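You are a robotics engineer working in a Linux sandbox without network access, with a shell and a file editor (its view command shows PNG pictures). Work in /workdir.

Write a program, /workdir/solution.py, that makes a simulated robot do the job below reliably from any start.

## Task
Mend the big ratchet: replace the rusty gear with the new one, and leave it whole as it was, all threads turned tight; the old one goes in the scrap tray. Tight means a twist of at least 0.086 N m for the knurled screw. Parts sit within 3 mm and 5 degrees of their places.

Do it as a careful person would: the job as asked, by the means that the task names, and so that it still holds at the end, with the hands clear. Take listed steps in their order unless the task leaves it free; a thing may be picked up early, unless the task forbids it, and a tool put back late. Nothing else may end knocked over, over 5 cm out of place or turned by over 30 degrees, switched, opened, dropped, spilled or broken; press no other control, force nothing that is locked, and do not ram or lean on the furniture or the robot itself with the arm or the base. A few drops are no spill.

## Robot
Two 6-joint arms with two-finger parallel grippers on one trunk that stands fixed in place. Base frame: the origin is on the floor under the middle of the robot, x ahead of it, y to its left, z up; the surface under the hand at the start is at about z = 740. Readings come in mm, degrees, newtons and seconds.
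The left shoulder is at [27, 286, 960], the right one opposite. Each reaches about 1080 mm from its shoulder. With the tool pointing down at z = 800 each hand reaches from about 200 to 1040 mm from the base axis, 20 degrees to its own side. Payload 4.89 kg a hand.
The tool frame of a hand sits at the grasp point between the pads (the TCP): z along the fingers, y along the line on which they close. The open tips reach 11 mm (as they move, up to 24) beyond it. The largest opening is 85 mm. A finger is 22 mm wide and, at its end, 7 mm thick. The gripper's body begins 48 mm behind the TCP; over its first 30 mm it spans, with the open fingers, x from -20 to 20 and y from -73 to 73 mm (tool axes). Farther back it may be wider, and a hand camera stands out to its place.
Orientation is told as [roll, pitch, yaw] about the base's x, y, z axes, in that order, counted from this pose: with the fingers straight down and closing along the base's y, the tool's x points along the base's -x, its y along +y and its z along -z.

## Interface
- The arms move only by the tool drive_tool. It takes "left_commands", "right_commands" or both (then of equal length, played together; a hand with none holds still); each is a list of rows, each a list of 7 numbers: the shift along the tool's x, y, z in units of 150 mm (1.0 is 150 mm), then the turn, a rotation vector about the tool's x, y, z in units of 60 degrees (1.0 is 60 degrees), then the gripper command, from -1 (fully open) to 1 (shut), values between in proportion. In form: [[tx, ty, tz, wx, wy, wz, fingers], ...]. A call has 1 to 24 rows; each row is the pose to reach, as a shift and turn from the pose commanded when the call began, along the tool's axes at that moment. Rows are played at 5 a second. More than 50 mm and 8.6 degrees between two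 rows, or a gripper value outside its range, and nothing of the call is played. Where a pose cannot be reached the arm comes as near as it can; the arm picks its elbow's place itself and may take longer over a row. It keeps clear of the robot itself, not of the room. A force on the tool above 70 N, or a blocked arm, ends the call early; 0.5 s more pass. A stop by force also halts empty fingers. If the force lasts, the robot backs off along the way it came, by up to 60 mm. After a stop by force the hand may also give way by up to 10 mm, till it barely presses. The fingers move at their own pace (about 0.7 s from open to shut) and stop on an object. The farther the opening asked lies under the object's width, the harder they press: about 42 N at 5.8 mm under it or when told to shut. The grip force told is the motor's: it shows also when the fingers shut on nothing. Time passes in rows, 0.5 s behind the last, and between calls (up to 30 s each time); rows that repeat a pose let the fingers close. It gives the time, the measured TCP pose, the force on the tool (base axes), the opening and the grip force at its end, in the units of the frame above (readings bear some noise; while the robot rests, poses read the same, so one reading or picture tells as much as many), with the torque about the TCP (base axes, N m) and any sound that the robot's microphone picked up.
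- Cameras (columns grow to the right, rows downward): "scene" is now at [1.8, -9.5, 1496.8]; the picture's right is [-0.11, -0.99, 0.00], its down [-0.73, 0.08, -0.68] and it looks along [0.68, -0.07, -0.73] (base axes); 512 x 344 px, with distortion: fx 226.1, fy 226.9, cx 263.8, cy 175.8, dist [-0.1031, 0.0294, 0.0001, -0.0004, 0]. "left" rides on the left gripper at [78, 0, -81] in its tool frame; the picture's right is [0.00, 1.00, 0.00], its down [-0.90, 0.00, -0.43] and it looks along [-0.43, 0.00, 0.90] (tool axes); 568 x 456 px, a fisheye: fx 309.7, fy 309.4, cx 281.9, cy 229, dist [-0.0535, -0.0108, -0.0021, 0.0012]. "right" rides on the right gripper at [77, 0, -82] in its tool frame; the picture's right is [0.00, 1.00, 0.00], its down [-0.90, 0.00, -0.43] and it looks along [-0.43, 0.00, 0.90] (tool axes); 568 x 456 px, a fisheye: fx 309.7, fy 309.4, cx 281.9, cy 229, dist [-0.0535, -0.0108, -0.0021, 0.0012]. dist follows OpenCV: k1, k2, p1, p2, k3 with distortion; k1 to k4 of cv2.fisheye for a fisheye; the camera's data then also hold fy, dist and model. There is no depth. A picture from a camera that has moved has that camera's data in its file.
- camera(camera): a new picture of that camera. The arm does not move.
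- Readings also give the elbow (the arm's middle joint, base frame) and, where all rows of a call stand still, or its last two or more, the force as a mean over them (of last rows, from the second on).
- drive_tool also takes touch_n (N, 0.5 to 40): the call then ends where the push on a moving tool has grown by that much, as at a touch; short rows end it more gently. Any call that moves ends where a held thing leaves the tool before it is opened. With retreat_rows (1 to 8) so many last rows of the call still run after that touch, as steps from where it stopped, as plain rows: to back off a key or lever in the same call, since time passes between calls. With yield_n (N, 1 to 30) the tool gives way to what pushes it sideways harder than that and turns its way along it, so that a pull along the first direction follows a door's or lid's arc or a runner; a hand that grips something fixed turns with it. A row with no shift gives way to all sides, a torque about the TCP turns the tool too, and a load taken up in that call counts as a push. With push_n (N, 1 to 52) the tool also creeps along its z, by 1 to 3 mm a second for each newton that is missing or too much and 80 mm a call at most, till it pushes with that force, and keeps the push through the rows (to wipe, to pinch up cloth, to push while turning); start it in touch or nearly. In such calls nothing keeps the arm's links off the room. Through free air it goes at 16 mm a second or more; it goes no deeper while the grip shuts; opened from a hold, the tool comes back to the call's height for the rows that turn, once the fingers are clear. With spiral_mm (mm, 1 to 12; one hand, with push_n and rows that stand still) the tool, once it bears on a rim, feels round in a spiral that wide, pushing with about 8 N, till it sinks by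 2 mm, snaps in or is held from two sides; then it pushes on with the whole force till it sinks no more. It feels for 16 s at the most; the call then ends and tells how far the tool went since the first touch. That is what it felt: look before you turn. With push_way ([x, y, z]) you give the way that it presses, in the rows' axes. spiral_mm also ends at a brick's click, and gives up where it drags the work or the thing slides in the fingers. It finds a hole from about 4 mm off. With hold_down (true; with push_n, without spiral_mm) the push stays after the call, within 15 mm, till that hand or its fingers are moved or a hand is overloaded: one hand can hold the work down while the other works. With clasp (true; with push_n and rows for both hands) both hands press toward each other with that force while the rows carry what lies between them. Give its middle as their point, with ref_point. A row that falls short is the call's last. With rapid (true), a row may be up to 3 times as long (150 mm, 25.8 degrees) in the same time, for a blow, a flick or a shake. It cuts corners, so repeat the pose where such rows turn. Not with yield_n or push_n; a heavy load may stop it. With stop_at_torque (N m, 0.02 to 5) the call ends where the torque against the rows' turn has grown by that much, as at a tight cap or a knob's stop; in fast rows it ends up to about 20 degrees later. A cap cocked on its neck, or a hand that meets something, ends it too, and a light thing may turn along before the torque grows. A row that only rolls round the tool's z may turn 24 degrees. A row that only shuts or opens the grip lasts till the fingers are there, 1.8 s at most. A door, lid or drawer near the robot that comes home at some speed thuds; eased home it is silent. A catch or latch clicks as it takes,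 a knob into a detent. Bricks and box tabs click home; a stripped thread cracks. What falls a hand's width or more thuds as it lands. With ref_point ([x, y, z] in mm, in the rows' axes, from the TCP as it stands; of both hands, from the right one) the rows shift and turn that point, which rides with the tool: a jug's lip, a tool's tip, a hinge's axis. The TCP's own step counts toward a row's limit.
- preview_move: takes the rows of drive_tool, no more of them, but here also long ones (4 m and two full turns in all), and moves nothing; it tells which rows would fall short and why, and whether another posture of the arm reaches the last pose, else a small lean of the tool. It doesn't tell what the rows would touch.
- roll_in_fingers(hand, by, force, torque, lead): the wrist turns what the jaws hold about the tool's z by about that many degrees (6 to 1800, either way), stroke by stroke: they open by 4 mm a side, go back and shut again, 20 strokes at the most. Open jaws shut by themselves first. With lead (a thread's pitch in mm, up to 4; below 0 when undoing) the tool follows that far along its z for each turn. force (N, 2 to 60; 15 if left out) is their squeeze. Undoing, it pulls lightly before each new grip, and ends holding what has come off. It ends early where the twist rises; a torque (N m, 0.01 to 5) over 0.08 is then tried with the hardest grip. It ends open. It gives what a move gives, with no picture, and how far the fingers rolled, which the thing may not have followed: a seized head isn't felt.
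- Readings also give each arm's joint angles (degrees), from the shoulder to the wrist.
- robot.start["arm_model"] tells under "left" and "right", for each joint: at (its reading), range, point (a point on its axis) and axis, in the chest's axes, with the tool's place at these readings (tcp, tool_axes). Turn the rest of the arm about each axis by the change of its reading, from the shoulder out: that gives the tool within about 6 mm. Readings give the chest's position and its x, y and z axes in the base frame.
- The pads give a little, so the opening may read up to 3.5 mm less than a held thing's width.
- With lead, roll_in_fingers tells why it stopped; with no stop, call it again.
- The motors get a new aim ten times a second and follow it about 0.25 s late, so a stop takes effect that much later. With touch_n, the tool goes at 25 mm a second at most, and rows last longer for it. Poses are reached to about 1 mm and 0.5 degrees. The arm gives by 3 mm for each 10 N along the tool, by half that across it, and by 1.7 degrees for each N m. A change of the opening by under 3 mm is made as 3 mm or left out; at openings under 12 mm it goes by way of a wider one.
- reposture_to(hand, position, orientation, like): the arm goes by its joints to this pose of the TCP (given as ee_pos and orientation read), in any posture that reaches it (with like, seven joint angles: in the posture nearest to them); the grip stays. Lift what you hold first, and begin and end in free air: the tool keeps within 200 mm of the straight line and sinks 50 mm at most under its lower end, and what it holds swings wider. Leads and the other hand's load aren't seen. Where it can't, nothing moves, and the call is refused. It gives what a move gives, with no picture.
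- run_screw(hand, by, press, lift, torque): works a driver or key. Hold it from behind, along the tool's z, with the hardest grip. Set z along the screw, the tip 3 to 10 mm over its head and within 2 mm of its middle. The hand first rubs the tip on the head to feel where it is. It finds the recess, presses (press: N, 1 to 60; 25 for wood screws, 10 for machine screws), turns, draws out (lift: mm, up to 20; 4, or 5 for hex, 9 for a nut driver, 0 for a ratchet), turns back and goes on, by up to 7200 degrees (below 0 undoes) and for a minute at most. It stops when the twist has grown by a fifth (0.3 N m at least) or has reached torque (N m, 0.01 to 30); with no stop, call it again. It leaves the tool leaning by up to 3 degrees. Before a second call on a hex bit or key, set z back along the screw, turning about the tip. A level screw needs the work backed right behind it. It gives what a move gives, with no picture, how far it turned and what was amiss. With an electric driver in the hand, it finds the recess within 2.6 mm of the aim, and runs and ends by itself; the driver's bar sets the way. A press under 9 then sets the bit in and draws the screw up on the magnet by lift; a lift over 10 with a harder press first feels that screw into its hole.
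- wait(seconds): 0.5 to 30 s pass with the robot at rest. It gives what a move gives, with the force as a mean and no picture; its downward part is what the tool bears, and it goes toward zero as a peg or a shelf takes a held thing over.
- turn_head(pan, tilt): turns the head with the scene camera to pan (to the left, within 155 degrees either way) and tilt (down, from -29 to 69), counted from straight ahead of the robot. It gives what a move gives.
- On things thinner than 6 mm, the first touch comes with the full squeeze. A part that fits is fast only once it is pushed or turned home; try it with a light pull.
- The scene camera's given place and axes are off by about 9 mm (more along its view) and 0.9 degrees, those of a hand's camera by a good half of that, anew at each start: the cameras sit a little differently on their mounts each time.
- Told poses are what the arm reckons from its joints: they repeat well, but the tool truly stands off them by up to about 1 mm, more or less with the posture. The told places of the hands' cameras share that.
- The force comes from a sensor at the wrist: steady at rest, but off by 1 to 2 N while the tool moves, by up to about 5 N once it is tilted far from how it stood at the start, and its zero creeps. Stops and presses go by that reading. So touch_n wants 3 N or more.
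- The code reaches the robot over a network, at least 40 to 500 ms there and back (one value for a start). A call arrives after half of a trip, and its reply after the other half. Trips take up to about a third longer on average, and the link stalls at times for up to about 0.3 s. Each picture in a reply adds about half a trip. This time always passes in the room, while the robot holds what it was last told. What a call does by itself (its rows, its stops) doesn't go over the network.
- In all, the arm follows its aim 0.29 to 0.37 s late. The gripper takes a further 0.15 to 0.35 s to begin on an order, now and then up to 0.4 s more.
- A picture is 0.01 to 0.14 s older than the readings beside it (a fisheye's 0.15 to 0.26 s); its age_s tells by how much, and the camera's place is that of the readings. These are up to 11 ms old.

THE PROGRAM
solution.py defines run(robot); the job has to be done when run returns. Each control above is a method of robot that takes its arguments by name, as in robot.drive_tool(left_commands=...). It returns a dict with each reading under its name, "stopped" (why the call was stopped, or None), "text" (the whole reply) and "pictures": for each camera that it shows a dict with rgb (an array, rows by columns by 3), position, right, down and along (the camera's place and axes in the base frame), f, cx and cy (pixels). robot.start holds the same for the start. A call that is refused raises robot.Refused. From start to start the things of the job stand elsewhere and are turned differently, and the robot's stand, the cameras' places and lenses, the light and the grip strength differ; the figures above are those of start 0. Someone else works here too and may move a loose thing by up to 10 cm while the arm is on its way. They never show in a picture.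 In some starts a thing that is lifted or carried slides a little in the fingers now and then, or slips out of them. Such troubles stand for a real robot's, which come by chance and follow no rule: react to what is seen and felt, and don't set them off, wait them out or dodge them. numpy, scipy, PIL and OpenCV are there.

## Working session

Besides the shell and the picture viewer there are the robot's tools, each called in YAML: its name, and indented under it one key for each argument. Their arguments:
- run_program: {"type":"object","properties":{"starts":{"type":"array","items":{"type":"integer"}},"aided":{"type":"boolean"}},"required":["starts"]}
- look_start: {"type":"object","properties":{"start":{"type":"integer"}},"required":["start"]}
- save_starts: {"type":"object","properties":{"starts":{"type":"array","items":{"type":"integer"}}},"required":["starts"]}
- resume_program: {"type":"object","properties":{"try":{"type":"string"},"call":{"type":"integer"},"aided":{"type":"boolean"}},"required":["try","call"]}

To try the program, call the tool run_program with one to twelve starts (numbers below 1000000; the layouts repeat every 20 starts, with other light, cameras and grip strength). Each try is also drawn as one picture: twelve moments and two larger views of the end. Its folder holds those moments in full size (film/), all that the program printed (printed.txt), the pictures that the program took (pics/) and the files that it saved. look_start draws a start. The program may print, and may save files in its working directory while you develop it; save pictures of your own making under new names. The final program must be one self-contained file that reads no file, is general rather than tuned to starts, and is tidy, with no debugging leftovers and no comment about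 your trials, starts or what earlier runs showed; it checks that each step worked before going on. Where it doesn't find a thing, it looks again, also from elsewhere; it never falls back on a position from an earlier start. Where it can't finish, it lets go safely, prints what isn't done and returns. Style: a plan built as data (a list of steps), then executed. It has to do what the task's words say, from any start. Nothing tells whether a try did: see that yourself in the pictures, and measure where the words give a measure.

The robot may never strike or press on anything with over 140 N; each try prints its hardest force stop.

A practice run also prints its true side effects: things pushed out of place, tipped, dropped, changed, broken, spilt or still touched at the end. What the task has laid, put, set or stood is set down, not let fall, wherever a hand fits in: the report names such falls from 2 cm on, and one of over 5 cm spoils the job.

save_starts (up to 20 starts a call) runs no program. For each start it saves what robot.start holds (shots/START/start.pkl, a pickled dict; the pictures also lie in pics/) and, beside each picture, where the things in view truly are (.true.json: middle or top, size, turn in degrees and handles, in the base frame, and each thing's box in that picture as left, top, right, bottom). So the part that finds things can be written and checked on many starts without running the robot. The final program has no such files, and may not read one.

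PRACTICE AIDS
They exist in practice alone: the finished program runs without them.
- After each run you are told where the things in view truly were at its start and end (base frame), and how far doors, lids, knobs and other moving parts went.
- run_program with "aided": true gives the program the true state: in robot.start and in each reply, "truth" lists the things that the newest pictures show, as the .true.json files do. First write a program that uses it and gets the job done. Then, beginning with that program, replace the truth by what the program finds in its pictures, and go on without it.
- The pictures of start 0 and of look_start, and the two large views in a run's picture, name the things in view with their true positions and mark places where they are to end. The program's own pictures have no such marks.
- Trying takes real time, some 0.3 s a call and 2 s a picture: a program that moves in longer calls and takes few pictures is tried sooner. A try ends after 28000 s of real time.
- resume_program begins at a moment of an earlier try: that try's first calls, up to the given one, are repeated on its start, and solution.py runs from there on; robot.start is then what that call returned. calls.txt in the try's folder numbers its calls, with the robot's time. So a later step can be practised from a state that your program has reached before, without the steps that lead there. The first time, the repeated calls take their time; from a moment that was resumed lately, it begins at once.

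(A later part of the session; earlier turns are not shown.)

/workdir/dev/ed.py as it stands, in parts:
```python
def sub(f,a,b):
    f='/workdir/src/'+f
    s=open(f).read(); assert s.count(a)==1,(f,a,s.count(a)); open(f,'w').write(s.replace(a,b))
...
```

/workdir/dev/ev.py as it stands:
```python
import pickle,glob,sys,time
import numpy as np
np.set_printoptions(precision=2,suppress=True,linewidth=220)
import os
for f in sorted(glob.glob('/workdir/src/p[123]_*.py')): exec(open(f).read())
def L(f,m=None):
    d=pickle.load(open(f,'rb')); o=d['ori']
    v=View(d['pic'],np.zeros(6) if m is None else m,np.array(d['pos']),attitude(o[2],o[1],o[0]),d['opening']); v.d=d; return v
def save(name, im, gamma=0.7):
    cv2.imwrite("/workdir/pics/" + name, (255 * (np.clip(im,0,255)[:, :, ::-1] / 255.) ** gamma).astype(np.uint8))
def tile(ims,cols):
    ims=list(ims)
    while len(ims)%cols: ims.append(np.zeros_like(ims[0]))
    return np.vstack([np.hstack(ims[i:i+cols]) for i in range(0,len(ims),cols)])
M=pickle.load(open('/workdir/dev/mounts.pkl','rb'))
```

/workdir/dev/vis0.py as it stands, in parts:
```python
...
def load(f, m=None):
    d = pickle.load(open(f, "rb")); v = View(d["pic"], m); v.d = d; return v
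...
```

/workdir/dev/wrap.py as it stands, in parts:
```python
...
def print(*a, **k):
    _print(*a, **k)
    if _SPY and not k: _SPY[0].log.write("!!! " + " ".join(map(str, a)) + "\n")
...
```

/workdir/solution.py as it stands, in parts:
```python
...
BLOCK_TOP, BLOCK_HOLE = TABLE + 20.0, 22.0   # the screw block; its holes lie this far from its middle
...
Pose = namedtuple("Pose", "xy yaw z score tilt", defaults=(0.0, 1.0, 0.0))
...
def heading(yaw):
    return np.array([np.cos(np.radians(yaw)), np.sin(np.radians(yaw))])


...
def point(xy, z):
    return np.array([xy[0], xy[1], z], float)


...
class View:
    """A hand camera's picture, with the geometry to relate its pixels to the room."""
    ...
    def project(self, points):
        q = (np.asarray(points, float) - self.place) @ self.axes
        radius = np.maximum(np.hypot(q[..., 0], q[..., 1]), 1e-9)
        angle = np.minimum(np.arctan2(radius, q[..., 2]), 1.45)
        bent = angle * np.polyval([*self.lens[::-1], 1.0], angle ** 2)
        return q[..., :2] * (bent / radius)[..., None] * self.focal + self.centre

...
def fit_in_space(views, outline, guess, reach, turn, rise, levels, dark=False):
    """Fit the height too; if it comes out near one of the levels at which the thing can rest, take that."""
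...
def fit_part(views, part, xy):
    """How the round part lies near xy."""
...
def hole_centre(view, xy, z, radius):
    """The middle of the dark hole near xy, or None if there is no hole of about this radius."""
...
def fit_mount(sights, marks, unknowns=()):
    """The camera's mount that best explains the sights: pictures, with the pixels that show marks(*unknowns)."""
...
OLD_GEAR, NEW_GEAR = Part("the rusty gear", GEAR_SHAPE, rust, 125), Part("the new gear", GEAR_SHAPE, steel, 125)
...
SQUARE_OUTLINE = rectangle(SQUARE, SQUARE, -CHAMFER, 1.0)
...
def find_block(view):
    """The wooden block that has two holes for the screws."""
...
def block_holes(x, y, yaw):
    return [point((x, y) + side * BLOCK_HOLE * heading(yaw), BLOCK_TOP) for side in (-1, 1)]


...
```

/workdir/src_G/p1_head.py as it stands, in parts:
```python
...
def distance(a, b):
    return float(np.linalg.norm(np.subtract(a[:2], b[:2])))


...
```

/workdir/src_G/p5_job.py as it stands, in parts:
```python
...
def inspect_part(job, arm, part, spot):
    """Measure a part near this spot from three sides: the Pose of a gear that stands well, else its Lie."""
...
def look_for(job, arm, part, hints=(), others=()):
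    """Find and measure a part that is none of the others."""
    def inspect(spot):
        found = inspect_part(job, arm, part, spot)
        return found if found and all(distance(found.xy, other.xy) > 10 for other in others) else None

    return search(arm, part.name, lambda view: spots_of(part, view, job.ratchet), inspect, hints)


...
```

run_program:
  starts: [116,117,118,119,120,121,122,123,124,125,126,127]

```text
start 116: the program ran to its end; ended at 818 s after 501 calls; force stops 0; side effects: none; picture: runs/037_start116/film.png
truly, at the start (base frame, mm): new gear middle [598.0, 14.0, 771.0], turned 7.0 degrees; ratchet cover middle [780.0, -27.0, 797.0], turned -90.0 degrees; knurled screw middle [780.0, -43.0, 796.0], turned -90.0 degrees; knurled screw middle [780.0, -80.0, 796.0], turned -90.0 degrees; rusty gear middle [780.0, 10.0, 794.0], turned -90.0 degrees; scrap top [688.0, 188.0, 744.0], turned -71.0 degrees; scrap tray middle [688.0, 188.0, 756.0], turned -71.0 degrees; screw block middle [665.0, -240.0, 750.0], turned -90.0 degrees; gear block middle [655.0, -120.0, 746.0], turned -90.0 degrees
truly, at the end (base frame, mm): new gear middle [780.0, 10.0, 795.0], turned 0.0 degrees; ratchet cover middle [780.0, -27.0, 797.0], turned -90.0 degrees; knurled screw middle [780.0, -43.0, 796.0], turned -166.0 degrees; knurled screw middle [780.0, -80.0, 796.0], turned -169.0 degrees; rusty gear middle [690.0, 189.0, 775.0], turned -90.0 degrees; scrap top [688.0, 188.0, 744.0], turned -71.0 degrees; screw block middle [665.0, -240.0, 750.0], turned -90.0 degrees; scrap tray middle [688.0, 188.0, 756.0], turned -71.0 degrees; gear block middle [655.0, -120.0, 746.0], turned -90.0 degrees
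Trying to fit the new gear: the gear is no longer where it was seen
Trying to fit the new gear: something is in the way of the seat
Trying to fit the new gear: something is in the way of the seat
The ratchet is mended, and the rusty gear is in the scrap tray.

start 117: the program ran to its end; ended at 625 s after 391 calls; force stops 0; side effects: none; picture: runs/037_start117/film.png
truly, at the start (base frame, mm): new gear middle [662.0, -10.0, 771.0], turned 135.0 degrees; ratchet cover middle [780.0, -127.0, 797.0], turned -90.0 degrees; knurled screw middle [780.0, -143.0, 796.0], turned -90.0 degrees; knurled screw middle [780.0, -180.0, 796.0], turned -90.0 degrees; rusty gear middle [780.0, -90.0, 794.0], turned -90.0 degrees; scrap top [895.0, 107.0, 744.0], turned -74.0 degrees; screw block middle [665.0, -340.0, 750.0], turned -90.0 degrees; gear block middle [655.0, -220.0, 746.0], turned -90.0 degrees; leaflet middle [1006.0, -252.0, 873.0], turned -95.0 degrees; scrap tray middle [895.0, 107.0, 756.0], turned -74.0 degrees
truly, at the end (base frame, mm): new gear middle [780.0, -90.0, 794.0], turned 90.0 degrees; ratchet cover middle [780.0, -127.0, 797.0], turned -90.0 degrees; knurled screw middle [780.0, -143.0, 796.0], turned -162.0 degrees; rusty gear middle [895.0, 107.0, 775.0], turned -90.0 degrees; scrap top [895.0, 107.0, 744.0], turned -74.0 degrees; screw block middle [665.0, -340.0, 750.0], turned -90.0 degrees; gear block middle [655.0, -220.0, 746.0], turned -90.0 degrees
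The ratchet is mended, and the rusty gear is in the scrap tray.

start 118: the program ran to its end; ended at 672 s after 389 calls; force stops 0; side effects: none; picture: runs/037_start118/film.png
truly, at the start (base frame, mm): new gear middle [809.0, 4.0, 771.0], turned 55.0 degrees; ratchet cover middle [730.0, -27.0, 797.0], turned -90.0 degrees; knurled screw middle [730.0, -43.0, 796.0], turned -90.0 degrees; knurled screw middle [730.0, -80.0, 796.0], turned -90.0 degrees; rusty gear middle [730.0, 10.0, 794.0], turned -90.0 degrees; scrap top [661.0, 157.0, 744.0], turned -100.0 degrees; screw block middle [615.0, -240.0, 750.0], turned -90.0 degrees; gear block middle [605.0, -120.0, 746.0], turned -90.0 degrees; scrap tray middle [661.0, 157.0, 756.0], turned -100.0 degrees
truly, at the end (base frame, mm): new gear middle [730.0, 10.0, 794.0], turned 90.0 degrees; ratchet cover middle [730.0, -27.0, 797.0], turned -89.0 degrees; knurled screw middle [730.0, -43.0, 796.0], turned -169.0 degrees; knurled screw middle [730.0, -80.0, 796.0], turned -163.0 degrees; rusty gear middle [662.0, 158.0, 775.0], turned -90.0 degrees; scrap top [661.0, 157.0, 744.0], turned -100.0 degrees; screw block middle [615.0, -240.0, 750.0], turned -90.0 degrees; scrap tray middle [661.0, 157.0, 756.0], turned -100.0 degrees; gear block middle [605.0, -120.0, 746.0], turned -90.0 degrees
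The ratchet is mended, and the rusty gear is in the scrap tray.

start 119: the program ran to its end; ended at 927 s after 538 calls; force stops 0; side effects: none; picture: runs/037_start119/film.png
truly, at the start (base frame, mm): new gear middle [567.0, 46.0, 771.0], turned -144.0 degrees; ratchet cover middle [730.0, 23.0, 797.0], turned -90.0 degrees; knurled screw middle [730.0, 7.0, 796.0], turned -90.0 degrees; knurled screw middle [730.0, -30.0, 796.0], turned -90.0 degrees; rusty gear middle [730.0, 60.0, 794.0], turned -90.0 degrees; scrap top [626.0, 275.0, 744.0], turned -85.0 degrees; screw block middle [615.0, -190.0, 750.0], turned -90.0 degrees; gear block middle [605.0, -70.0, 746.0], turned -90.0 degrees; scrap tray middle [626.0, 275.0, 756.0], turned -85.0 degrees
truly, at the end (base frame, mm): new gear middle [730.0, 60.0, 795.0], turned 180.0 degrees; ratchet cover middle [730.0, 23.0, 797.0], turned -89.0 degrees; knurled screw middle [730.0, 7.0, 796.0], turned 131.0 degrees; knurled screw middle [730.0, -30.0, 796.0], turned 157.0 degrees; rusty gear middle [628.0, 277.0, 775.0], turned -90.0 degrees; scrap top [626.0, 275.0, 744.0], turned -85.0 degrees; scrap tray middle [626.0, 275.0, 756.0], turned -85.0 degrees; screw block middle [615.0, -190.0, 750.0], turned -90.0 degrees; gear block middle [605.0, -70.0, 746.0], turned -90.0 degrees
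Trying to take off the cover: it slipped out of the fingers
The ratchet is mended, and the rusty gear is in the scrap tray.

start 120: the program ran to its end; ended at 693 s after 419 calls; force stops 0; side effects: none; picture: runs/037_start120/film.png
truly, at the start (base frame, mm): new gear middle [573.0, -103.0, 771.0], turned -9.0 degrees; ratchet cover middle [730.0, -127.0, 797.0], turned -90.0 degrees; knurled screw middle [730.0, -143.0, 796.0], turned -90.0 degrees; knurled screw middle [730.0, -180.0, 796.0], turned -90.0 degrees; rusty gear middle [730.0, -90.0, 794.0], turned -90.0 degrees; scrap top [678.0, 72.0, 744.0], turned -66.0 degrees; screw block middle [615.0, -340.0, 750.0], turned -90.0 degrees; gear block middle [605.0, -220.0, 746.0], turned -90.0 degrees; scrap tray middle [678.0, 72.0, 756.0], turned -66.0 degrees
truly, at the end (base frame, mm): new gear middle [730.0, -90.0, 795.0], turned 1.0 degrees; ratchet cover middle [730.0, -127.0, 797.0], turned -90.0 degrees; knurled screw middle [730.0, -143.0, 796.0], turned -166.0 degrees; knurled screw middle [730.0, -180.0, 796.0], turned 125.0 degrees; rusty gear middle [679.0, 72.0, 775.0], turned -90.0 degrees; scrap top [678.0, 72.0, 744.0], turned -66.0 degrees; screw block middle [615.0, -340.0, 750.0], turned -90.0 degrees; gear block middle [605.0, -220.0, 746.0], turned -90.0 degrees
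The ratchet is mended, and the rusty gear is in the scrap tray.

start 121: the program ran to its end; ended at 685 s after 421 calls; force stops 0; side effects: none; picture: runs/037_start121/film.png
truly, at the start (base frame, mm): new gear middle [755.0, -177.0, 771.0], turned 87.0 degrees; ratchet cover middle [680.0, -77.0, 797.0], turned -90.0 degrees; knurled screw middle [680.0, -93.0, 796.0], turned -90.0 degrees; knurled screw middle [680.0, -130.0, 796.0], turned -90.0 degrees; rusty gear middle [680.0, -40.0, 794.0], turned -90.0 degrees; scrap top [654.0, 180.0, 744.0], turned -104.0 degrees; scrap tray middle [654.0, 180.0, 756.0], turned -104.0 degrees; screw block middle [565.0, -290.0, 750.0], turned -90.0 degrees; gear block middle [555.0, -170.0, 746.0], turned -90.0 degrees
truly, at the end (base frame, mm): new gear middle [680.0, -40.0, 795.0], turned 90.0 degrees; ratchet cover middle [680.0, -76.0, 797.0], turned -90.0 degrees; knurled screw middle [680.0, -93.0, 796.0], turned -146.0 degrees; knurled screw middle [680.0, -130.0, 796.0], turned -153.0 degrees; rusty gear middle [654.0, 182.0, 775.0], turned -90.0 degrees; scrap top [654.0, 180.0, 744.0], turned -104.0 degrees; screw block middle [565.0, -290.0, 750.0], turned -90.0 degrees; gear block middle [555.0, -170.0, 746.0], turned -90.0 degrees; scrap tray middle [654.0, 180.0, 756.0], turned -104.0 degrees
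The ratchet is mended, and the rusty gear is in the scrap tray.

start 122: the program ran to its end; ended at 792 s after 427 calls; force stops 0; side effects: none; picture: runs/037_start122/film.png
truly, at the start (base frame, mm): new gear middle [518.0, -76.0, 771.0], turned -72.0 degrees; ratchet cover middle [730.0, -27.0, 797.0], turned -90.0 degrees; knurled screw middle [730.0, -43.0, 796.0], turned -90.0 degrees; knurled screw middle [730.0, -80.0, 796.0], turned -90.0 degrees; rusty gear middle [730.0, 10.0, 794.0], turned -90.0 degrees; scrap top [823.0, 172.0, 744.0], turned -110.0 degrees; screw block middle [615.0, -240.0, 750.0], turned -90.0 degrees; gear block middle [605.0, -120.0, 746.0], turned -90.0 degrees; leaflet middle [947.0, -164.0, 873.0], turned -78.0 degrees; scrap tray middle [823.0, 172.0, 756.0], turned -110.0 degrees
truly, at the end (base frame, mm): new gear middle [730.0, 10.0, 795.0], turned -90.0 degrees; ratchet cover middle [730.0, -27.0, 797.0], turned -89.0 degrees; knurled screw middle [730.0, -43.0, 796.0], turned 21.0 degrees; knurled screw middle [730.0, -80.0, 796.0], turned -166.0 degrees; rusty gear middle [822.0, 172.0, 775.0], turned -90.0 degrees; scrap top [823.0, 172.0, 744.0], turned -110.0 degrees; screw block middle [615.0, -240.0, 750.0], turned -90.0 degrees; gear block middle [605.0, -120.0, 746.0], turned -90.0 degrees
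The ratchet is mended, and the rusty gear is in the scrap tray.

start 123: the program ran to its end; ended at 774 s after 416 calls; force stops 0; side effects: none; picture: runs/037_start123/film.png
truly, at the start (base frame, mm): new gear middle [614.0, -12.0, 771.0], turned 1.0 degrees; ratchet cover middle [730.0, -27.0, 797.0], turned -90.0 degrees; knurled screw middle [730.0, -43.0, 796.0], turned -90.0 degrees; knurled screw middle [730.0, -80.0, 796.0], turned -90.0 degrees; rusty gear middle [730.0, 10.0, 794.0], turned -90.0 degrees; scrap top [703.0, 225.0, 744.0], turned -98.0 degrees; screw block middle [615.0, -240.0, 750.0], turned -90.0 degrees; gear block middle [605.0, -120.0, 746.0], turned -90.0 degrees; scrap tray middle [703.0, 225.0, 756.0], turned -98.0 degrees
truly, at the end (base frame, mm): new gear middle [730.0, 10.0, 795.0], turned 1.0 degrees; ratchet cover middle [730.0, -27.0, 797.0], turned -89.0 degrees; knurled screw middle [730.0, -43.0, 796.0], turned -170.0 degrees; knurled screw middle [730.0, -80.0, 796.0], turned -151.0 degrees; rusty gear middle [704.0, 227.0, 775.0], turned -90.0 degrees; scrap top [703.0, 225.0, 744.0], turned -98.0 degrees; screw block middle [615.0, -240.0, 750.0], turned -90.0 degrees; scrap tray middle [703.0, 225.0, 756.0], turned -98.0 degrees; gear block middle [605.0, -120.0, 746.0], turned -90.0 degrees
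The ratchet is mended, and the rusty gear is in the scrap tray.

start 124: the program ran to its end; ended at 1476 s after 894 calls; force stops 0; side effects: none; picture: runs/037_start124/film.png
truly, at the start (base frame, mm): new gear middle [579.0, -32.0, 771.0], turned 129.0 degrees; ratchet cover middle [680.0, -77.0, 797.0], turned -90.0 degrees; knurled screw middle [680.0, -93.0, 796.0], turned -90.0 degrees; knurled screw middle [680.0, -130.0, 796.0], turned -90.0 degrees; rusty gear middle [680.0, -40.0, 794.0], turned -90.0 degrees; scrap top [698.0, 127.0, 744.0], turned -92.0 degrees; screw block middle [565.0, -290.0, 750.0], turned -90.0 degrees; scrap tray middle [698.0, 127.0, 756.0], turned -92.0 degrees; leaflet middle [921.0, -196.0, 873.0], turned -90.0 degrees; gear block middle [555.0, -170.0, 746.0], turned -90.0 degrees
truly, at the end (base frame, mm): new gear middle [680.0, -40.0, 795.0], turned 90.0 degrees; ratchet cover middle [680.0, -77.0, 797.0], turned -91.0 degrees; knurled screw middle [680.0, -93.0, 796.0], turned -55.0 degrees; knurled screw middle [680.0, -130.0, 796.0], turned 35.0 degrees; rusty gear middle [698.0, 129.0, 775.0], turned -90.0 degrees; scrap top [698.0, 127.0, 744.0], turned -92.0 degrees; screw block middle [565.0, -289.0, 750.0], turned -90.0 degrees; gear block middle [555.0, -170.0, 746.0], turned -90.0 degrees; scrap tray middle [698.0, 127.0, 756.0], turned -92.0 degrees
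Trying to put on the cover: it slipped out of the fingers
Trying to gather the screws: a fallen screw is nowhere to be seen
Trying to gather the screws: a fallen screw is nowhere to be seen
The ratchet is mended, and the rusty gear is in the scrap tray.

start 125: the program ran to its end; ended at 679 s after 394 calls; force stops 0; side effects: none; picture: runs/037_start125/film.png
truly, at the start (base frame, mm): new gear middle [711.0, -86.0, 771.0], turned 60.0 degrees; ratchet cover middle [630.0, -27.0, 797.0], turned -90.0 degrees; knurled screw middle [630.0, -43.0, 796.0], turned -90.0 degrees; knurled screw middle [630.0, -80.0, 796.0], turned -90.0 degrees; rusty gear middle [630.0, 10.0, 794.0], turned -90.0 degrees; scrap top [691.0, 235.0, 744.0], turned -94.0 degrees; scrap tray middle [691.0, 235.0, 756.0], turned -94.0 degrees; screw block middle [515.0, -240.0, 750.0], turned -90.0 degrees; leaflet middle [860.0, -102.0, 873.0], turned -91.0 degrees; gear block middle [505.0, -120.0, 746.0], turned -90.0 degrees
truly, at the end (base frame, mm): new gear middle [630.0, 10.0, 795.0], turned 90.0 degrees; ratchet cover middle [630.0, -26.0, 797.0], turned -90.0 degrees; knurled screw middle [630.0, -43.0, 796.0], turned -165.0 degrees; knurled screw middle [630.0, -80.0, 796.0], turned -167.0 degrees; rusty gear middle [694.0, 237.0, 775.0], turned -90.0 degrees; scrap top [691.0, 235.0, 744.0], turned -94.0 degrees; screw block middle [515.0, -240.0, 750.0], turned -90.0 degrees; scrap tray middle [691.0, 235.0, 756.0], turned -94.0 degrees; gear block middle [505.0, -120.0, 746.0], turned -90.0 degrees
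The ratchet is mended, and the rusty gear is in the scrap tray.

start 126: the program ran to its end; ended at 727 s after 400 calls; force stops 0; side effects: none; picture: runs/037_start126/film.png
truly, at the start (base frame, mm): new gear middle [709.0, -50.0, 771.0], turned -128.0 degrees; ratchet cover middle [630.0, 73.0, 797.0], turned -90.0 degrees; knurled screw middle [630.0, 57.0, 796.0], turned -90.0 degrees; knurled screw middle [630.0, 20.0, 796.0], turned -90.0 degrees; rusty gear middle [630.0, 110.0, 794.0], turned -90.0 degrees; scrap top [642.0, 264.0, 744.0], turned -94.0 degrees; screw block middle [515.0, -140.0, 750.0], turned -90.0 degrees; scrap tray middle [642.0, 264.0, 756.0], turned -94.0 degrees; gear block middle [505.0, -20.0, 746.0], turned -90.0 degrees; leaflet middle [879.0, 30.0, 873.0], turned -92.0 degrees
truly, at the end (base frame, mm): new gear middle [630.0, 110.0, 795.0], turned -89.0 degrees; ratchet cover middle [630.0, 73.0, 797.0], turned -91.0 degrees; knurled screw middle [630.0, 57.0, 796.0], turned -177.0 degrees; knurled screw middle [630.0, 20.0, 796.0], turned -178.0 degrees; rusty gear middle [642.0, 265.0, 775.0], turned -90.0 degrees; scrap top [642.0, 264.0, 744.0], turned -94.0 degrees; scrap tray middle [642.0, 264.0, 756.0], turned -94.0 degrees; screw block middle [515.0, -140.0, 750.0], turned -90.0 degrees
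The ratchet is mended, and the rusty gear is in the scrap tray.

start 127: the program ran to its end; ended at 695 s after 430 calls; force stops 0; side effects: none; picture: runs/037_start127/film.png
truly, at the start (base frame, mm): new gear middle [516.0, 37.0, 771.0], turned -81.0 degrees; ratchet cover middle [630.0, 23.0, 797.0], turned -90.0 degrees; knurled screw middle [630.0, 7.0, 796.0], turned -90.0 degrees; knurled screw middle [630.0, -30.0, 796.0], turned -90.0 degrees; rusty gear middle [630.0, 60.0, 794.0], turned -90.0 degrees; scrap top [576.0, 247.0, 744.0], turned -65.0 degrees; screw block middle [515.0, -190.0, 750.0], turned -90.0 degrees; leaflet middle [808.0, 13.0, 873.0], turned -93.0 degrees; gear block middle [505.0, -70.0, 746.0], turned -90.0 degrees; scrap tray middle [576.0, 247.0, 756.0], turned -65.0 degrees
truly, at the end (base frame, mm): new gear middle [630.0, 60.0, 795.0], turned -90.0 degrees; ratchet cover middle [630.0, 22.0, 797.0], turned -90.0 degrees; knurled screw middle [630.0, 7.0, 796.0], turned -170.0 degrees; knurled screw middle [630.0, -30.0, 796.0], turned -173.0 degrees; rusty gear middle [576.0, 246.0, 775.0], turned -90.0 degrees; scrap top [576.0, 247.0, 744.0], turned -65.0 degrees; scrap tray middle [576.0, 247.0, 756.0], turned -65.0 degrees; screw block middle [515.0, -190.0, 750.0], turned -90.0 degrees; gear block middle [505.0, -70.0, 746.0], turned -90.0 degrees
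The ratchet is mended, and the rusty gear is in the scrap tray.
```

```bash
cd /workdir; ls runs/037_start117/pics | tail -4; ls runs/037_start116/pics | grep png | tr '\n' ' '; python3 - <<'E'
import cv2,glob
f=sorted(glob.glob('runs/037_start117/pics/*.png'))[-1]
im=cv2.imread(f); cv2.imwrite('pics/m.png',cv2.resize((255*(im/255.)**0.7).astype('uint8'),None,fx=1.6,fy=1.6,interpolation=cv2.INTER_CUBIC))
E
```

```text
434_right.json
434_right.png
438_right.json
438_right.png
000_left.png 000_right.png 000_scene.png 004_right.png 008_right.png 012_right.png 015_right.png 019_right.png 022_right.png 026_right.png 029_right.png 033_right.png 038_right.png 041_right.png 044_right.png 164_right.png 167_right.png 171_right.png 188_right.png 191_right.png 196_left.png 199_left.png 202_left.png 205_left.png 208_left.png 212_left.png 215_left.png 218_left.png 221_left.png 224_left.png 229_left.png 241_left.png 245_right.png 248_right.png 251_right.png 255_right.png 259_right.png 264_right.png 268_right.png 271_right.png 274_right.png 295_right.png 298_right.png 301_right.png 305_right.png 326_right.png 330_right.png 333_right.png 337_right.png 340_right.png 343_right.png 346_right.png 350_right.png 353_right.png 356_right.png 360_right.png 374_right.png 377_right.png 380_right.png 384_right.png 387_right.png 391_right.png 406_right.png 409_right.png 413_right.png 432_right.png 542_right.png 545_right.png 549_right.png 553_right.png 
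```

View /workdir/pics/m.png

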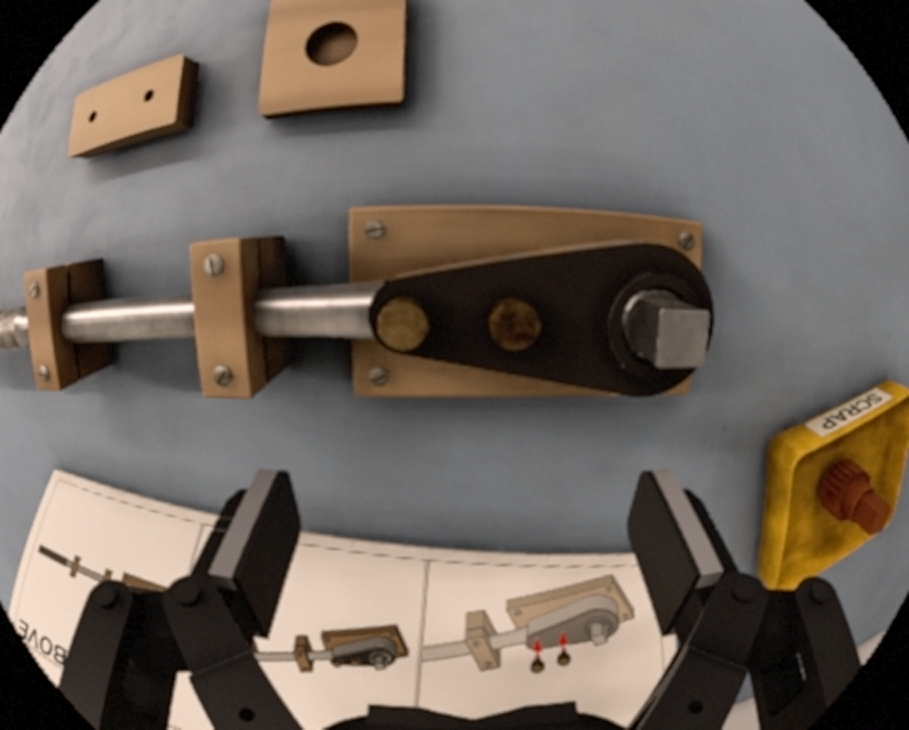

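```bash
cd /workdir; cp solution.py dev/solution_037.py; cat > dev/peek.py <<'E'
def run(robot):
    r = robot.start
    print("\n".join(l for l in r["text"].split("\n") if "right" in l and "joint" not in l and "elbow" not in l))
    t = r.get("truth") or []
    t = t["things"] if isinstance(t, dict) else t
    for x in t:
        if "centre" in x and "block" not in x["name"] and "scrap" not in x["name"]: print(x["name"], x["centre"], x["yaw"], x["tilt"])
E
cp dev/peek.py solution.py; tail -4 runs/037_start117/calls.txt; sed -n '215,300p' runs/037_start116/calls.txt | sed 's/ s drive_tool//; s/ s / /' | tr '\n' ';'
```

```text
388 620.8 s drive_tool
389 621.9 s wait
390 621.9 s camera
391 624.7 s drive_tool
215 340.9 camera;216 342.7;217 343.8 wait;218 343.9 camera;219 349.0;220 351.0;221 352.0 wait;222 352.1 camera;223 353.3;224 355.0;225 357.3;226 358.4 wait;227 358.4 camera;228 361.7;229 362.8 wait;230 362.8 camera;231 364.6;232 365.7 wait;233 365.7 camera;234 372.0;235 373.1 wait;236 373.2 camera;237 374.8;238 377.4;239 378.3;240 381.7;241 382.6;242 384.1;243 385.5;244 391.0;245 392.6;246 395.0;247 400.5;248 401.9;249 406.6;250 408.0;251 409.1;252 410.9;253 413.4;254 414.5 wait;255 414.5 camera;256 416.8;257 417.9 wait;258 417.9 camera;259 419.7;260 420.8 wait;261 420.9 camera;262 427.2;263 428.2 wait;264 428.3 camera;265 430.0;266 433.0;267 433.9;268 437.1;269 438.0;270 438.9;271 440.3;272 441.6;273 447.2;274 449.3;275 451.7;276 457.2;277 459.2;278 463.8;279 465.2;280 466.3;281 468.0;282 471.2;283 472.2 wait;284 472.3 camera;285 474.5;286 475.6 wait;287 475.7 camera;288 477.6;289 478.7 wait;290 478.8 camera;291 483.2;292 485.3;293 486.4 wait;294 486.4 camera;295 488.7;296 489.8 wait;297 489.9 camera;298 491.7;299 492.7 wait;300 492.8 camera;
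```

resume_program:
  try: "037_start117"
  call: 390
  aided: true

```text
start 117: the program ran to its end; ended at 622 s after 0 calls; force stops 0; side effects: none; picture: runs/038_start117/film.png
truly, at the start (base frame, mm): new gear middle [662.0, -10.0, 771.0], turned 135.0 degrees; ratchet cover middle [780.0, -127.0, 797.0], turned -90.0 degrees; knurled screw middle [780.0, -143.0, 796.0], turned -90.0 degrees; knurled screw middle [780.0, -180.0, 796.0], turned -90.0 degrees; rusty gear middle [780.0, -90.0, 794.0], turned -90.0 degrees; scrap top [895.0, 107.0, 744.0], turned -74.0 degrees; screw block middle [665.0, -340.0, 750.0], turned -90.0 degrees; gear block middle [655.0, -220.0, 746.0], turned -90.0 degrees; leaflet middle [1006.0, -252.0, 873.0], turned -95.0 degrees; scrap tray middle [895.0, 107.0, 756.0], turned -74.0 degrees
truly, at the end (base frame, mm): new gear middle [780.0, -90.0, 794.0], turned 90.0 degrees; ratchet cover middle [780.0, -127.0, 797.0], turned -90.0 degrees; knurled screw middle [780.0, -143.0, 796.0], turned -162.0 degrees; knurled screw middle [780.0, -180.0, 796.0], turned -163.0 degrees; rusty gear middle [895.0, 107.0, 775.0], turned -90.0 degrees; scrap top [895.0, 107.0, 744.0], turned -74.0 degrees; leaflet middle [1006.0, -252.0, 873.0], turned -95.0 degrees; gear block middle [655.0, -220.0, 746.0], turned -90.0 degrees; screw block middle [665.0, -340.0, 750.0], turned -90.0 degrees; scrap tray middle [895.0, 107.0, 756.0], turned -74.0 degrees

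new gear [780.0, -90.0, 794.0] 90.0 0
ratchet cover [780.0, -127.0, 797.0] -90.0 0
knurled screw [780.0, -143.0, 796.0] -162.0 0
knurled screw [780.0, -180.0, 796.0] -163.0 0
rusty gear [895.0, 107.0, 775.0] -90.0 0
leaflet [1006.0, -252.0, 873.0] -95.0 0
```

resume_program:
  try: "037_start116"
  call: 244
  aided: true

```text
start 116: the program ran to its end; ended at 391 s after 0 calls; force stops 0; side effects: ra gear is still touched; picture: runs/039_start116/film.png
truly, at the start (base frame, mm): new gear middle [598.0, 14.0, 771.0], turned 7.0 degrees; ratchet cover middle [780.0, -27.0, 797.0], turned -90.0 degrees; knurled screw middle [780.0, -43.0, 796.0], turned -90.0 degrees; knurled screw middle [780.0, -80.0, 796.0], turned -90.0 degrees; rusty gear middle [780.0, 10.0, 794.0], turned -90.0 degrees; scrap top [688.0, 188.0, 744.0], turned -71.0 degrees; scrap tray middle [688.0, 188.0, 756.0], turned -71.0 degrees; screw block middle [665.0, -240.0, 750.0], turned -90.0 degrees; gear block middle [655.0, -120.0, 746.0], turned -90.0 degrees
truly, at the end (base frame, mm): new gear middle [529.0, -44.0, 855.0], turned -173.0 degrees; ratchet cover middle [779.0, -120.0, 800.0], turned -90.0 degrees; knurled screw middle [779.0, -136.0, 800.0], turned 7.0 degrees; knurled screw middle [778.0, -172.0, 802.0], turned 5.0 degrees; rusty gear middle [690.0, 189.0, 775.0], turned -90.0 degrees; scrap top [688.0, 188.0, 744.0], turned -71.0 degrees; gear block middle [655.0, -120.0, 746.0], turned -90.0 degrees; screw block middle [665.0, -240.0, 750.0], turned -90.0 degrees; scrap tray middle [688.0, 188.0, 756.0], turned -71.0 degrees
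right_ee_pos: [529.6, -41.8, 895.2]
right_orientation: [-0.2, -24.6, -89.8]
right_contact_force: [-0.1, -1.5, -2.5]
right_ft_torque: [0.28, -0.05, -0.02]
right_opening: 19.2
right_finger_force: 41.3
new gear [529.0, -44.0, 855.0] -173.0 27
ratchet cover [779.0, -120.0, 800.0] -90.0 3
knurled screw [779.0, -136.0, 800.0] 7.0 3
knurled screw [778.0, -172.0, 802.0] 5.0 3
rusty gear [690.0, 189.0, 775.0] -90.0 0
```

resume_program:
  try: "037_start116"
  call: 246
  aided: true

```text
start 116: the program ran to its end; ended at 395 s after 0 calls; force stops 0; side effects: ra gear is still touched; picture: runs/040_start116/film.png
truly, at the start (base frame, mm): new gear middle [598.0, 14.0, 771.0], turned 7.0 degrees; ratchet cover middle [780.0, -27.0, 797.0], turned -90.0 degrees; knurled screw middle [780.0, -43.0, 796.0], turned -90.0 degrees; knurled screw middle [780.0, -80.0, 796.0], turned -90.0 degrees; rusty gear middle [780.0, 10.0, 794.0], turned -90.0 degrees; scrap top [688.0, 188.0, 744.0], turned -71.0 degrees; scrap tray middle [688.0, 188.0, 756.0], turned -71.0 degrees; screw block middle [665.0, -240.0, 750.0], turned -90.0 degrees; gear block middle [655.0, -120.0, 746.0], turned -90.0 degrees
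truly, at the end (base frame, mm): new gear middle [528.0, -44.0, 773.0], turned -173.0 degrees; ratchet cover middle [779.0, -120.0, 800.0], turned -90.0 degrees; knurled screw middle [779.0, -136.0, 800.0], turned 7.0 degrees; knurled screw middle [778.0, -172.0, 802.0], turned 5.0 degrees; rusty gear middle [690.0, 189.0, 775.0], turned -90.0 degrees; scrap top [688.0, 188.0, 744.0], turned -71.0 degrees; gear block middle [655.0, -120.0, 746.0], turned -90.0 degrees; screw block middle [665.0, -240.0, 750.0], turned -90.0 degrees; scrap tray middle [688.0, 188.0, 756.0], turned -71.0 degrees
right_ee_pos: [529.1, -41.0, 813.5]
right_orientation: [-0.2, -24.6, -89.7]
right_contact_force: [-0.7, -1.2, -1.1]
right_ft_torque: [0.3, -0.16, 0.03]
right_opening: 19.2
right_finger_force: 41.3
stopped in row 9 (right hand): the force on the tool changed by as much as was asked; the commanded pose now lies on the row's line, as far along as the tool got
new gear [528.0, -44.0, 773.0] -173.0 27
ratchet cover [779.0, -120.0, 800.0] -90.0 3
knurled screw [779.0, -136.0, 800.0] 7.0 3
knurled screw [778.0, -172.0, 802.0] 5.0 3
rusty gear [690.0, 189.0, 775.0] -90.0 0
```

resume_program:
  try: "037_start116"
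  call: 275
  aided: true

```text
start 116: the program ran to its end; ended at 452 s after 0 calls; force stops 0; side effects: ra gear is still touched; picture: runs/041_start116/film.png
truly, at the start (base frame, mm): new gear middle [598.0, 14.0, 771.0], turned 7.0 degrees; ratchet cover middle [780.0, -27.0, 797.0], turned -90.0 degrees; knurled screw middle [780.0, -43.0, 796.0], turned -90.0 degrees; knurled screw middle [780.0, -80.0, 796.0], turned -90.0 degrees; rusty gear middle [780.0, 10.0, 794.0], turned -90.0 degrees; scrap top [688.0, 188.0, 744.0], turned -71.0 degrees; scrap tray middle [688.0, 188.0, 756.0], turned -71.0 degrees; screw block middle [665.0, -240.0, 750.0], turned -90.0 degrees; gear block middle [655.0, -120.0, 746.0], turned -90.0 degrees
truly, at the end (base frame, mm): new gear middle [531.0, -43.0, 773.0], turned -180.0 degrees; ratchet cover middle [779.0, -120.0, 800.0], turned -90.0 degrees; knurled screw middle [779.0, -136.0, 800.0], turned 7.0 degrees; knurled screw middle [778.0, -172.0, 802.0], turned 5.0 degrees; rusty gear middle [690.0, 189.0, 775.0], turned -90.0 degrees; scrap top [688.0, 188.0, 744.0], turned -71.0 degrees; gear block middle [655.0, -120.0, 746.0], turned -90.0 degrees; screw block middle [665.0, -240.0, 750.0], turned -90.0 degrees; scrap tray middle [688.0, 188.0, 756.0], turned -71.0 degrees
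right_ee_pos: [531.0, -50.7, 814.7]
right_orientation: [-0.1, 8.0, -89.9]
right_contact_force: [1.1, 0.0, -2.9]
right_ft_torque: [-0.01, 0.11, 0.01]
right_opening: 18.9
right_finger_force: 41.3
stopped in row 9 (right hand): the force on the tool changed by as much as was asked; the commanded pose now lies on the row's line, as far along as the tool got
new gear [531.0, -43.0, 773.0] -180.0 8
ratchet cover [779.0, -120.0, 800.0] -90.0 3
knurled screw [779.0, -136.0, 800.0] 7.0 3
knurled screw [778.0, -172.0, 802.0] 5.0 3
rusty gear [690.0, 189.0, 775.0] -90.0 0
```

```bash
cd /workdir; cp dev/solution_037.py solution.py; cat runs/037_start116/pics/268_right.json; cat > dev/raw.py <<'E'
import json
from ev import *
C=np.array([[0,1,0],[-0.9,0,-0.43],[-0.43,0,0.9]]).T
l,_,r=np.linalg.svd(C); C=l@r
def R(run,n,mount=np.zeros(6),opening=85.0,side='right'):
    b=glob.glob('/workdir/runs/%s*/pics/%03d_%s.json'%(run,n,side))[0]
    p=json.load(open(b)); p['rgb']=cv2.imread(b[:-4]+'png')[:,:,::-1].copy()
    A=np.array([p[k] for k in('right','down','along')],float).T; T=A@C.T
    tcp=np.array(p['position'])-T@np.array([77.5,0,-81.5])
    return View(p,mount,tcp,T,opening)
def nums(run,side='right'):
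    return sorted(int(os.path.basename(f)[:3]) for f in glob.glob('/workdir/runs/%s*/pics/*_%s.json'%(run,side)))
def calib(run):
    ns=nums(run); vs=[R(run,n) for n in ns[1:14]]
    k=[i for i,v in enumerate(vs) if abs(v.tcp[2]-845)<3 and v.tool_axes[2,2]>-0.93][0]
    block=find_block(vs[k-1]); sights=[]
    for view in vs[k:k+5]:
        seen=find_block(view)
        holes=[hole_centre(view,h[:2],BLOCK_TOP,3.8) for h in block_holes(*seen.xy,seen.yaw)]
        holes.sort(key=lambda xy: xy@heading(block.yaw))
        sights.append((view,view.project([point(xy,BLOCK_TOP) for xy in holes])))
    return fit_mount(sights,block_holes,(*block.xy,block.yaw))
E
cd dev; cat > r1.py <<'E'
from raw import *
run='037_start116'; m=calib(run); print(m)
ims=[]
for ns in ((245,248,251),(268,271,274),(295,298,301),(326,330,333),(340,343,346)):
    vs=[R(run,n,m) for n in ns]; print(ns,[v.tcp for v in vs])
    xy=vs[1].tcp[:2]
    sq=fit_in_space(vs[1:],SQUARE_OUTLINE,Pose(xy,0.0,814),10,45,18,(803.,811.)); print(' square',sq)
    print(' lie',fit_part(vs,NEW_GEAR,xy))
    row=[]
    for v in vs:
        c=v.project(point(xy,780)).astype(int); im=cv2.copyMakeBorder(v.rgb,100,100,100,100,0)[c[1]+30:c[1]+170,c[0]+30:c[0]+170]
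        row.append(cv2.resize(im,None,fx=2,fy=2,interpolation=cv2.INTER_CUBIC))
    ims.append(np.vstack(row))
save('m.png',np.hstack(ims))
E
python3 r1.py
```

```text
{"position": [549.0, 72.9, 941.3], "right": [0.7661, 0.6428, -0.0006], "down": [0.58, -0.6908, 0.4318], "along": [0.277, -0.3312, -0.902], "f": 309.7, "cx": 281.9, "cy": 229.0, "fy": 309.4, "dist": [-0.0535, -0.0108, -0.0021, 0.0012], "model": "fisheye", "age_s": 0.256}[-1.    2.2   3.29 -0.39 -0.23  0.33]
(245, 248, 251) [array([591.03, -61.  , 997.21]), array([636.06,  13.54, 884.6 ]), array([599.83,  10.12, 859.15])]
 square Pose(xy=array([647.37,   0.35]), yaw=-38.46158607954468, z=837.4375, score=0.10970718413591385, tilt=0.0)
 lie Lie(xy=array([599.13,  13.59]), yaw=130.42297855392994, z=np.float64(760.9556997693285), score=np.float64(1.399870980477284), tilt=np.float64(3.37365012070498))
(268, 271, 274) [array([598.81,  13.44, 859.86]), array([599.16,  14.35, 859.76]), array([480.79, -49.13, 999.47])]
 square Pose(xy=array([609.29,  28.1 ]), yaw=-19.52665139423038, z=835.09375, score=0.10086555033922195, tilt=0.0)
 lie Lie(xy=array([557.34, -43.65]), yaw=95.32048372666323, z=np.float64(762.0314891091623), score=np.float64(1.202173678421823), tilt=np.float64(10.725202713427523))
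(295, 298, 301) [array([633.92,  13.26, 884.71]), array([600.2 ,  12.78, 858.64]), array([599.62,  14.53, 859.86])]
 square Pose(xy=array([598.76,  -0.6 ]), yaw=1.7751501267482164, z=833.3125, score=0.0890604555606842, tilt=0.0)
 lie Lie(xy=array([559.05, -43.6 ]), yaw=-91.77801020125135, z=np.float64(763.979156266265), score=np.float64(1.1930308171427206), tilt=np.float64(10.848099321875116))
(326, 330, 333) [array([634.82,  13.33, 884.3 ]), array([600.11,  14.  , 858.98]), array([598.63,  13.82, 858.2 ])]
 square Pose(xy=array([604.24,  27.88]), yaw=-33.136135699300034, z=836.03125, score=0.10261842608451843, tilt=0.0)
 lie Lie(xy=array([557.82, -44.78]), yaw=-95.70100678782042, z=np.float64(761.7041909855408), score=np.float64(1.2359134401763645), tilt=np.float64(7.1462938830054545))
(340, 343, 346) [array([782.01,  10.01, 859.46]), array([781.21,  11.11, 859.76]), array([590.17, -60.77, 999.02])]
 square Pose(xy=array([775.41,  12.31]), yaw=-12.130192532779478, z=811.0, score=0.288430392742157, tilt=0.0)
 lie Lie(xy=array([785.33,  18.63]), yaw=-1.1772841645143182, z=np.float64(785.0145848692606), score=np.float64(0.9382557833958313), tilt=np.float64(121.06411014782441))
```

View /workdir/pics/m.png

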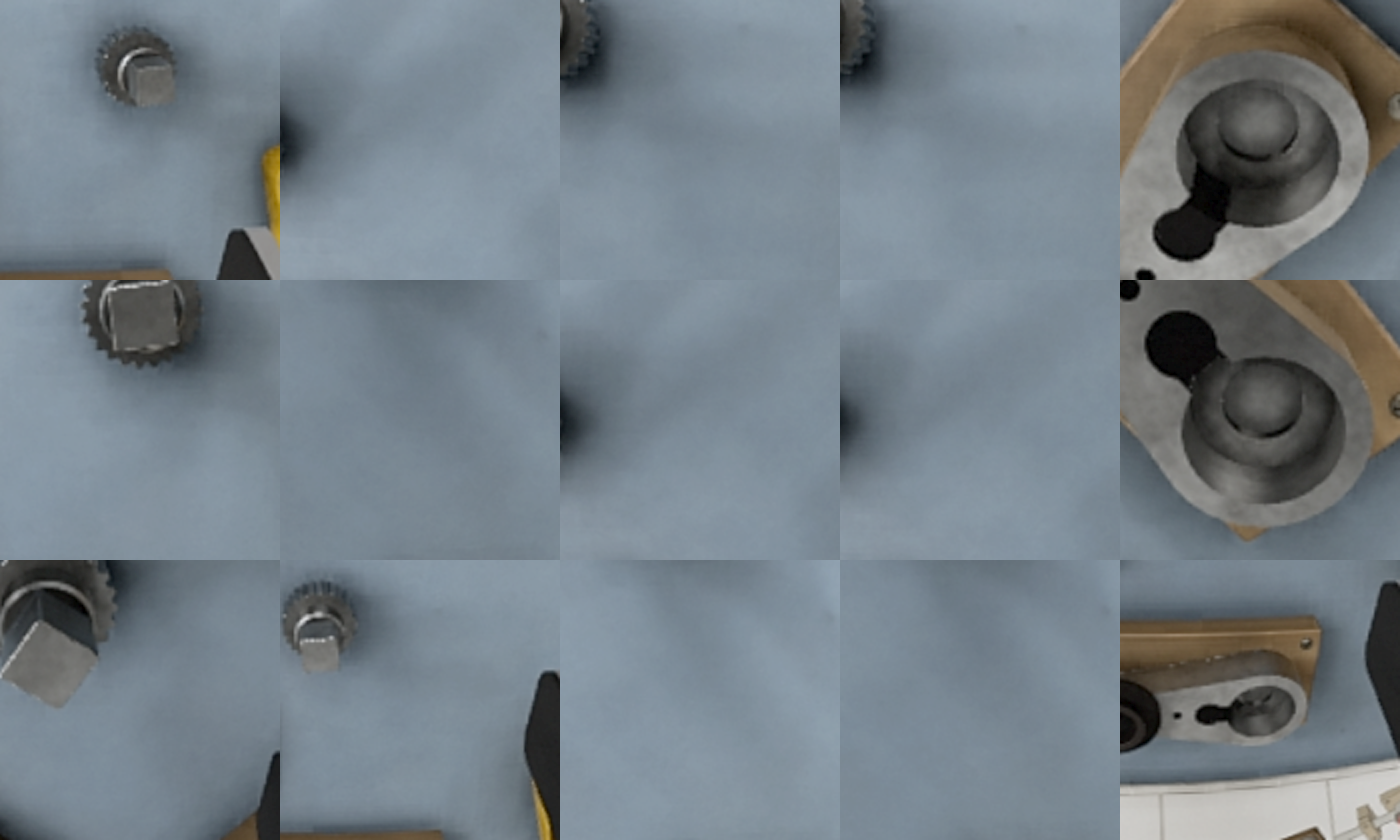

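```bash
cd /workdir; cat > /tmp/e.py <<'E'
def sub(f,a,b):
    s=open('/workdir/src/'+f).read(); assert s.count(a)==1,(f,a,s.count(a)); open('/workdir/src/'+f,'w').write(s.replace(a,b))
sub('p5_job.py','''    """Find and measure a part that is none of the others."""
    def inspect(spot):
        found = inspect_part(job, arm, part, spot)
''','''    """Find and measure a part that is none of the others; one that turns up beside the spot is measured anew."""
    def inspect(spot):
        found = inspect_part(job, arm, part, spot)
        if isinstance(found, Lie) and distance(found.xy, spot.xy) > 10:
            found = inspect_part(job, arm, part, found) or found
''')
E
python3 /tmp/e.py; dev/build.sh dev; sed -n '330,420p' runs/037_start124/calls.txt | grep -c camera
```

```text
1350 solution.py
26
```

run_program:
  starts: [116,124]
  aided: true

```text
start 116: the program ran to its end; ended at 693 s after 430 calls; force stops 0; side effects: none; picture: runs/042_start116/film.png
truly, at the start (base frame, mm): new gear middle [598.0, 14.0, 771.0], turned 7.0 degrees; ratchet cover middle [780.0, -27.0, 797.0], turned -90.0 degrees; knurled screw middle [780.0, -43.0, 796.0], turned -90.0 degrees; knurled screw middle [780.0, -80.0, 796.0], turned -90.0 degrees; rusty gear middle [780.0, 10.0, 794.0], turned -90.0 degrees; scrap top [688.0, 188.0, 744.0], turned -71.0 degrees; scrap tray middle [688.0, 188.0, 756.0], turned -71.0 degrees; screw block middle [665.0, -240.0, 750.0], turned -90.0 degrees; gear block middle [655.0, -120.0, 746.0], turned -90.0 degrees
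truly, at the end (base frame, mm): new gear middle [780.0, 10.0, 795.0], turned 0.0 degrees; ratchet cover middle [780.0, -27.0, 797.0], turned -89.0 degrees; knurled screw middle [780.0, -43.0, 796.0], turned -165.0 degrees; knurled screw middle [780.0, -80.0, 796.0], turned -167.0 degrees; rusty gear middle [690.0, 188.0, 775.0], turned -90.0 degrees; scrap top [688.0, 188.0, 744.0], turned -71.0 degrees; screw block middle [665.0, -240.0, 750.0], turned -90.0 degrees; scrap tray middle [688.0, 188.0, 756.0], turned -71.0 degrees; gear block middle [655.0, -120.0, 746.0], turned -90.0 degrees
The ratchet is mended, and the rusty gear is in the scrap tray.
calls 430

start 124: the program ran to its end; ended at 694 s after 398 calls; force stops 0; side effects: none; picture: runs/042_start124/film.png
truly, at the start (base frame, mm): new gear middle [579.0, -32.0, 771.0], turned 129.0 degrees; ratchet cover middle [680.0, -77.0, 797.0], turned -90.0 degrees; knurled screw middle [680.0, -93.0, 796.0], turned -90.0 degrees; knurled screw middle [680.0, -130.0, 796.0], turned -90.0 degrees; rusty gear middle [680.0, -40.0, 794.0], turned -90.0 degrees; scrap top [698.0, 127.0, 744.0], turned -92.0 degrees; screw block middle [565.0, -290.0, 750.0], turned -90.0 degrees; scrap tray middle [698.0, 127.0, 756.0], turned -92.0 degrees; leaflet middle [921.0, -196.0, 873.0], turned -90.0 degrees; gear block middle [555.0, -170.0, 746.0], turned -90.0 degrees
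truly, at the end (base frame, mm): new gear middle [680.0, -40.0, 795.0], turned 90.0 degrees; ratchet cover middle [680.0, -77.0, 797.0], turned -90.0 degrees; knurled screw middle [680.0, -93.0, 796.0], turned -162.0 degrees; knurled screw middle [680.0, -130.0, 796.0], turned -166.0 degrees; rusty gear middle [700.0, 129.0, 775.0], turned -90.0 degrees; scrap top [698.0, 127.0, 744.0], turned -92.0 degrees; screw block middle [565.0, -290.0, 750.0], turned -90.0 degrees; gear block middle [555.0, -170.0, 746.0], turned -90.0 degrees; scrap tray middle [698.0, 127.0, 756.0], turned -92.0 degrees
The ratchet is mended, and the rusty gear is in the scrap tray.
calls 398
```

```bash
cd /workdir; grep 'fit_new_gear' runs/042_start116/log.txt | grep 'camera\|\[new' | sed -E 's/ o\[.*op[0-9.]+\/[0-9.]+//' | cut -c1-200 | head -16; cp dev/peek.py solution.py; sed -n '255,330p' runs/037_start124/calls.txt | sed 's/ s drive_tool//; s/ s / /' | grep -v wait | tr '\n' ';'
```

```text
210 334.9 fit_new_gear>standing_new_gear>look_for>survey r camera p[589.8, -60.6, 999.1] 
213 337.7 fit_new_gear>standing_new_gear>look_for>inspect_part>peer r camera p[634.3, 15.5, 885.1] 
216 341.1 fit_new_gear>standing_new_gear>look_for>inspect_part r camera p[600.3, 9.4, 860.2] 
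219 344.0 fit_new_gear>standing_new_gear>look_for>inspect_part r camera p[600.1, 9.5, 860.4] 
223 351.7 fit_new_gear>take_gear>grip_square r camera p[598.8, 13.1, 838.4] 
227 357.1 fit_new_gear>take_gear>grip_square>take>set_grip r 1 p[599.1, 13.7, 808.1]  [new gear 598 13 772 y7 t0]
228 358.2 fit_new_gear>take_gear r 2 p[599.2, 13.4, 817.2]  [new gear 598 13 781 y7 t0]
229 361.2 fit_new_gear r 11 p[780.9, 10.4, 869.7]  [new gear 780 10 833 y0 t0]
230 365.8 fit_new_gear>set_in r 22{'touch_n': 5.0} p[780.0, 10.4, 831.3] 0 (right hand): the force on the tool changed by as much as was asked; the [new gear 779 10 795 y0 t0]
231 367.3 fit_new_gear>set_grip r 1 p[780.0, 10.4, 831.3]  [new gear 780 10 795 y0 t0]
236 372.1 fit_new_gear>seated_gear>inspect_part>peer r camera p[815.4, 10.6, 884.9] 
239 375.4 fit_new_gear>seated_gear>inspect_part r camera p[780.1, 10.4, 860.2] 
242 378.4 fit_new_gear>seated_gear>inspect_part r camera p[780.1, 10.5, 860.3] 
255 447.6;257 449.1 camera;258 451.0;259 453.3;261 454.8 camera;262 456.3;264 457.9 camera;265 462.4;266 463.6;268 465.2 camera;269 466.8;270 468.1;271 469.1;272 471.6;273 472.6;274 474.7;275 477.0;276 479.5;277 481.1;278 482.2;279 483.9;280 485.5;282 487.0 camera;283 490.4;285 492.0 camera;286 496.1;287 497.3;289 498.8 camera;290 500.0;292 501.5 camera;293 503.7;295 505.2 camera;296 508.3;298 509.8 camera;299 513.1;301 514.6 camera;302 516.9;304 518.4 camera;305 523.8;307 525.3 camera;308 527.4;309 529.7;310 530.8;311 533.9;312 535.1;313 536.6;314 539.9;315 541.0;316 544.0;317 545.1;318 546.2;319 547.9;320 549.4;321 555.0;322 558.1;323 562.1;324 563.6;325 565.2;326 570.3;328 571.8 camera;329 573.9;330 577.0;
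```

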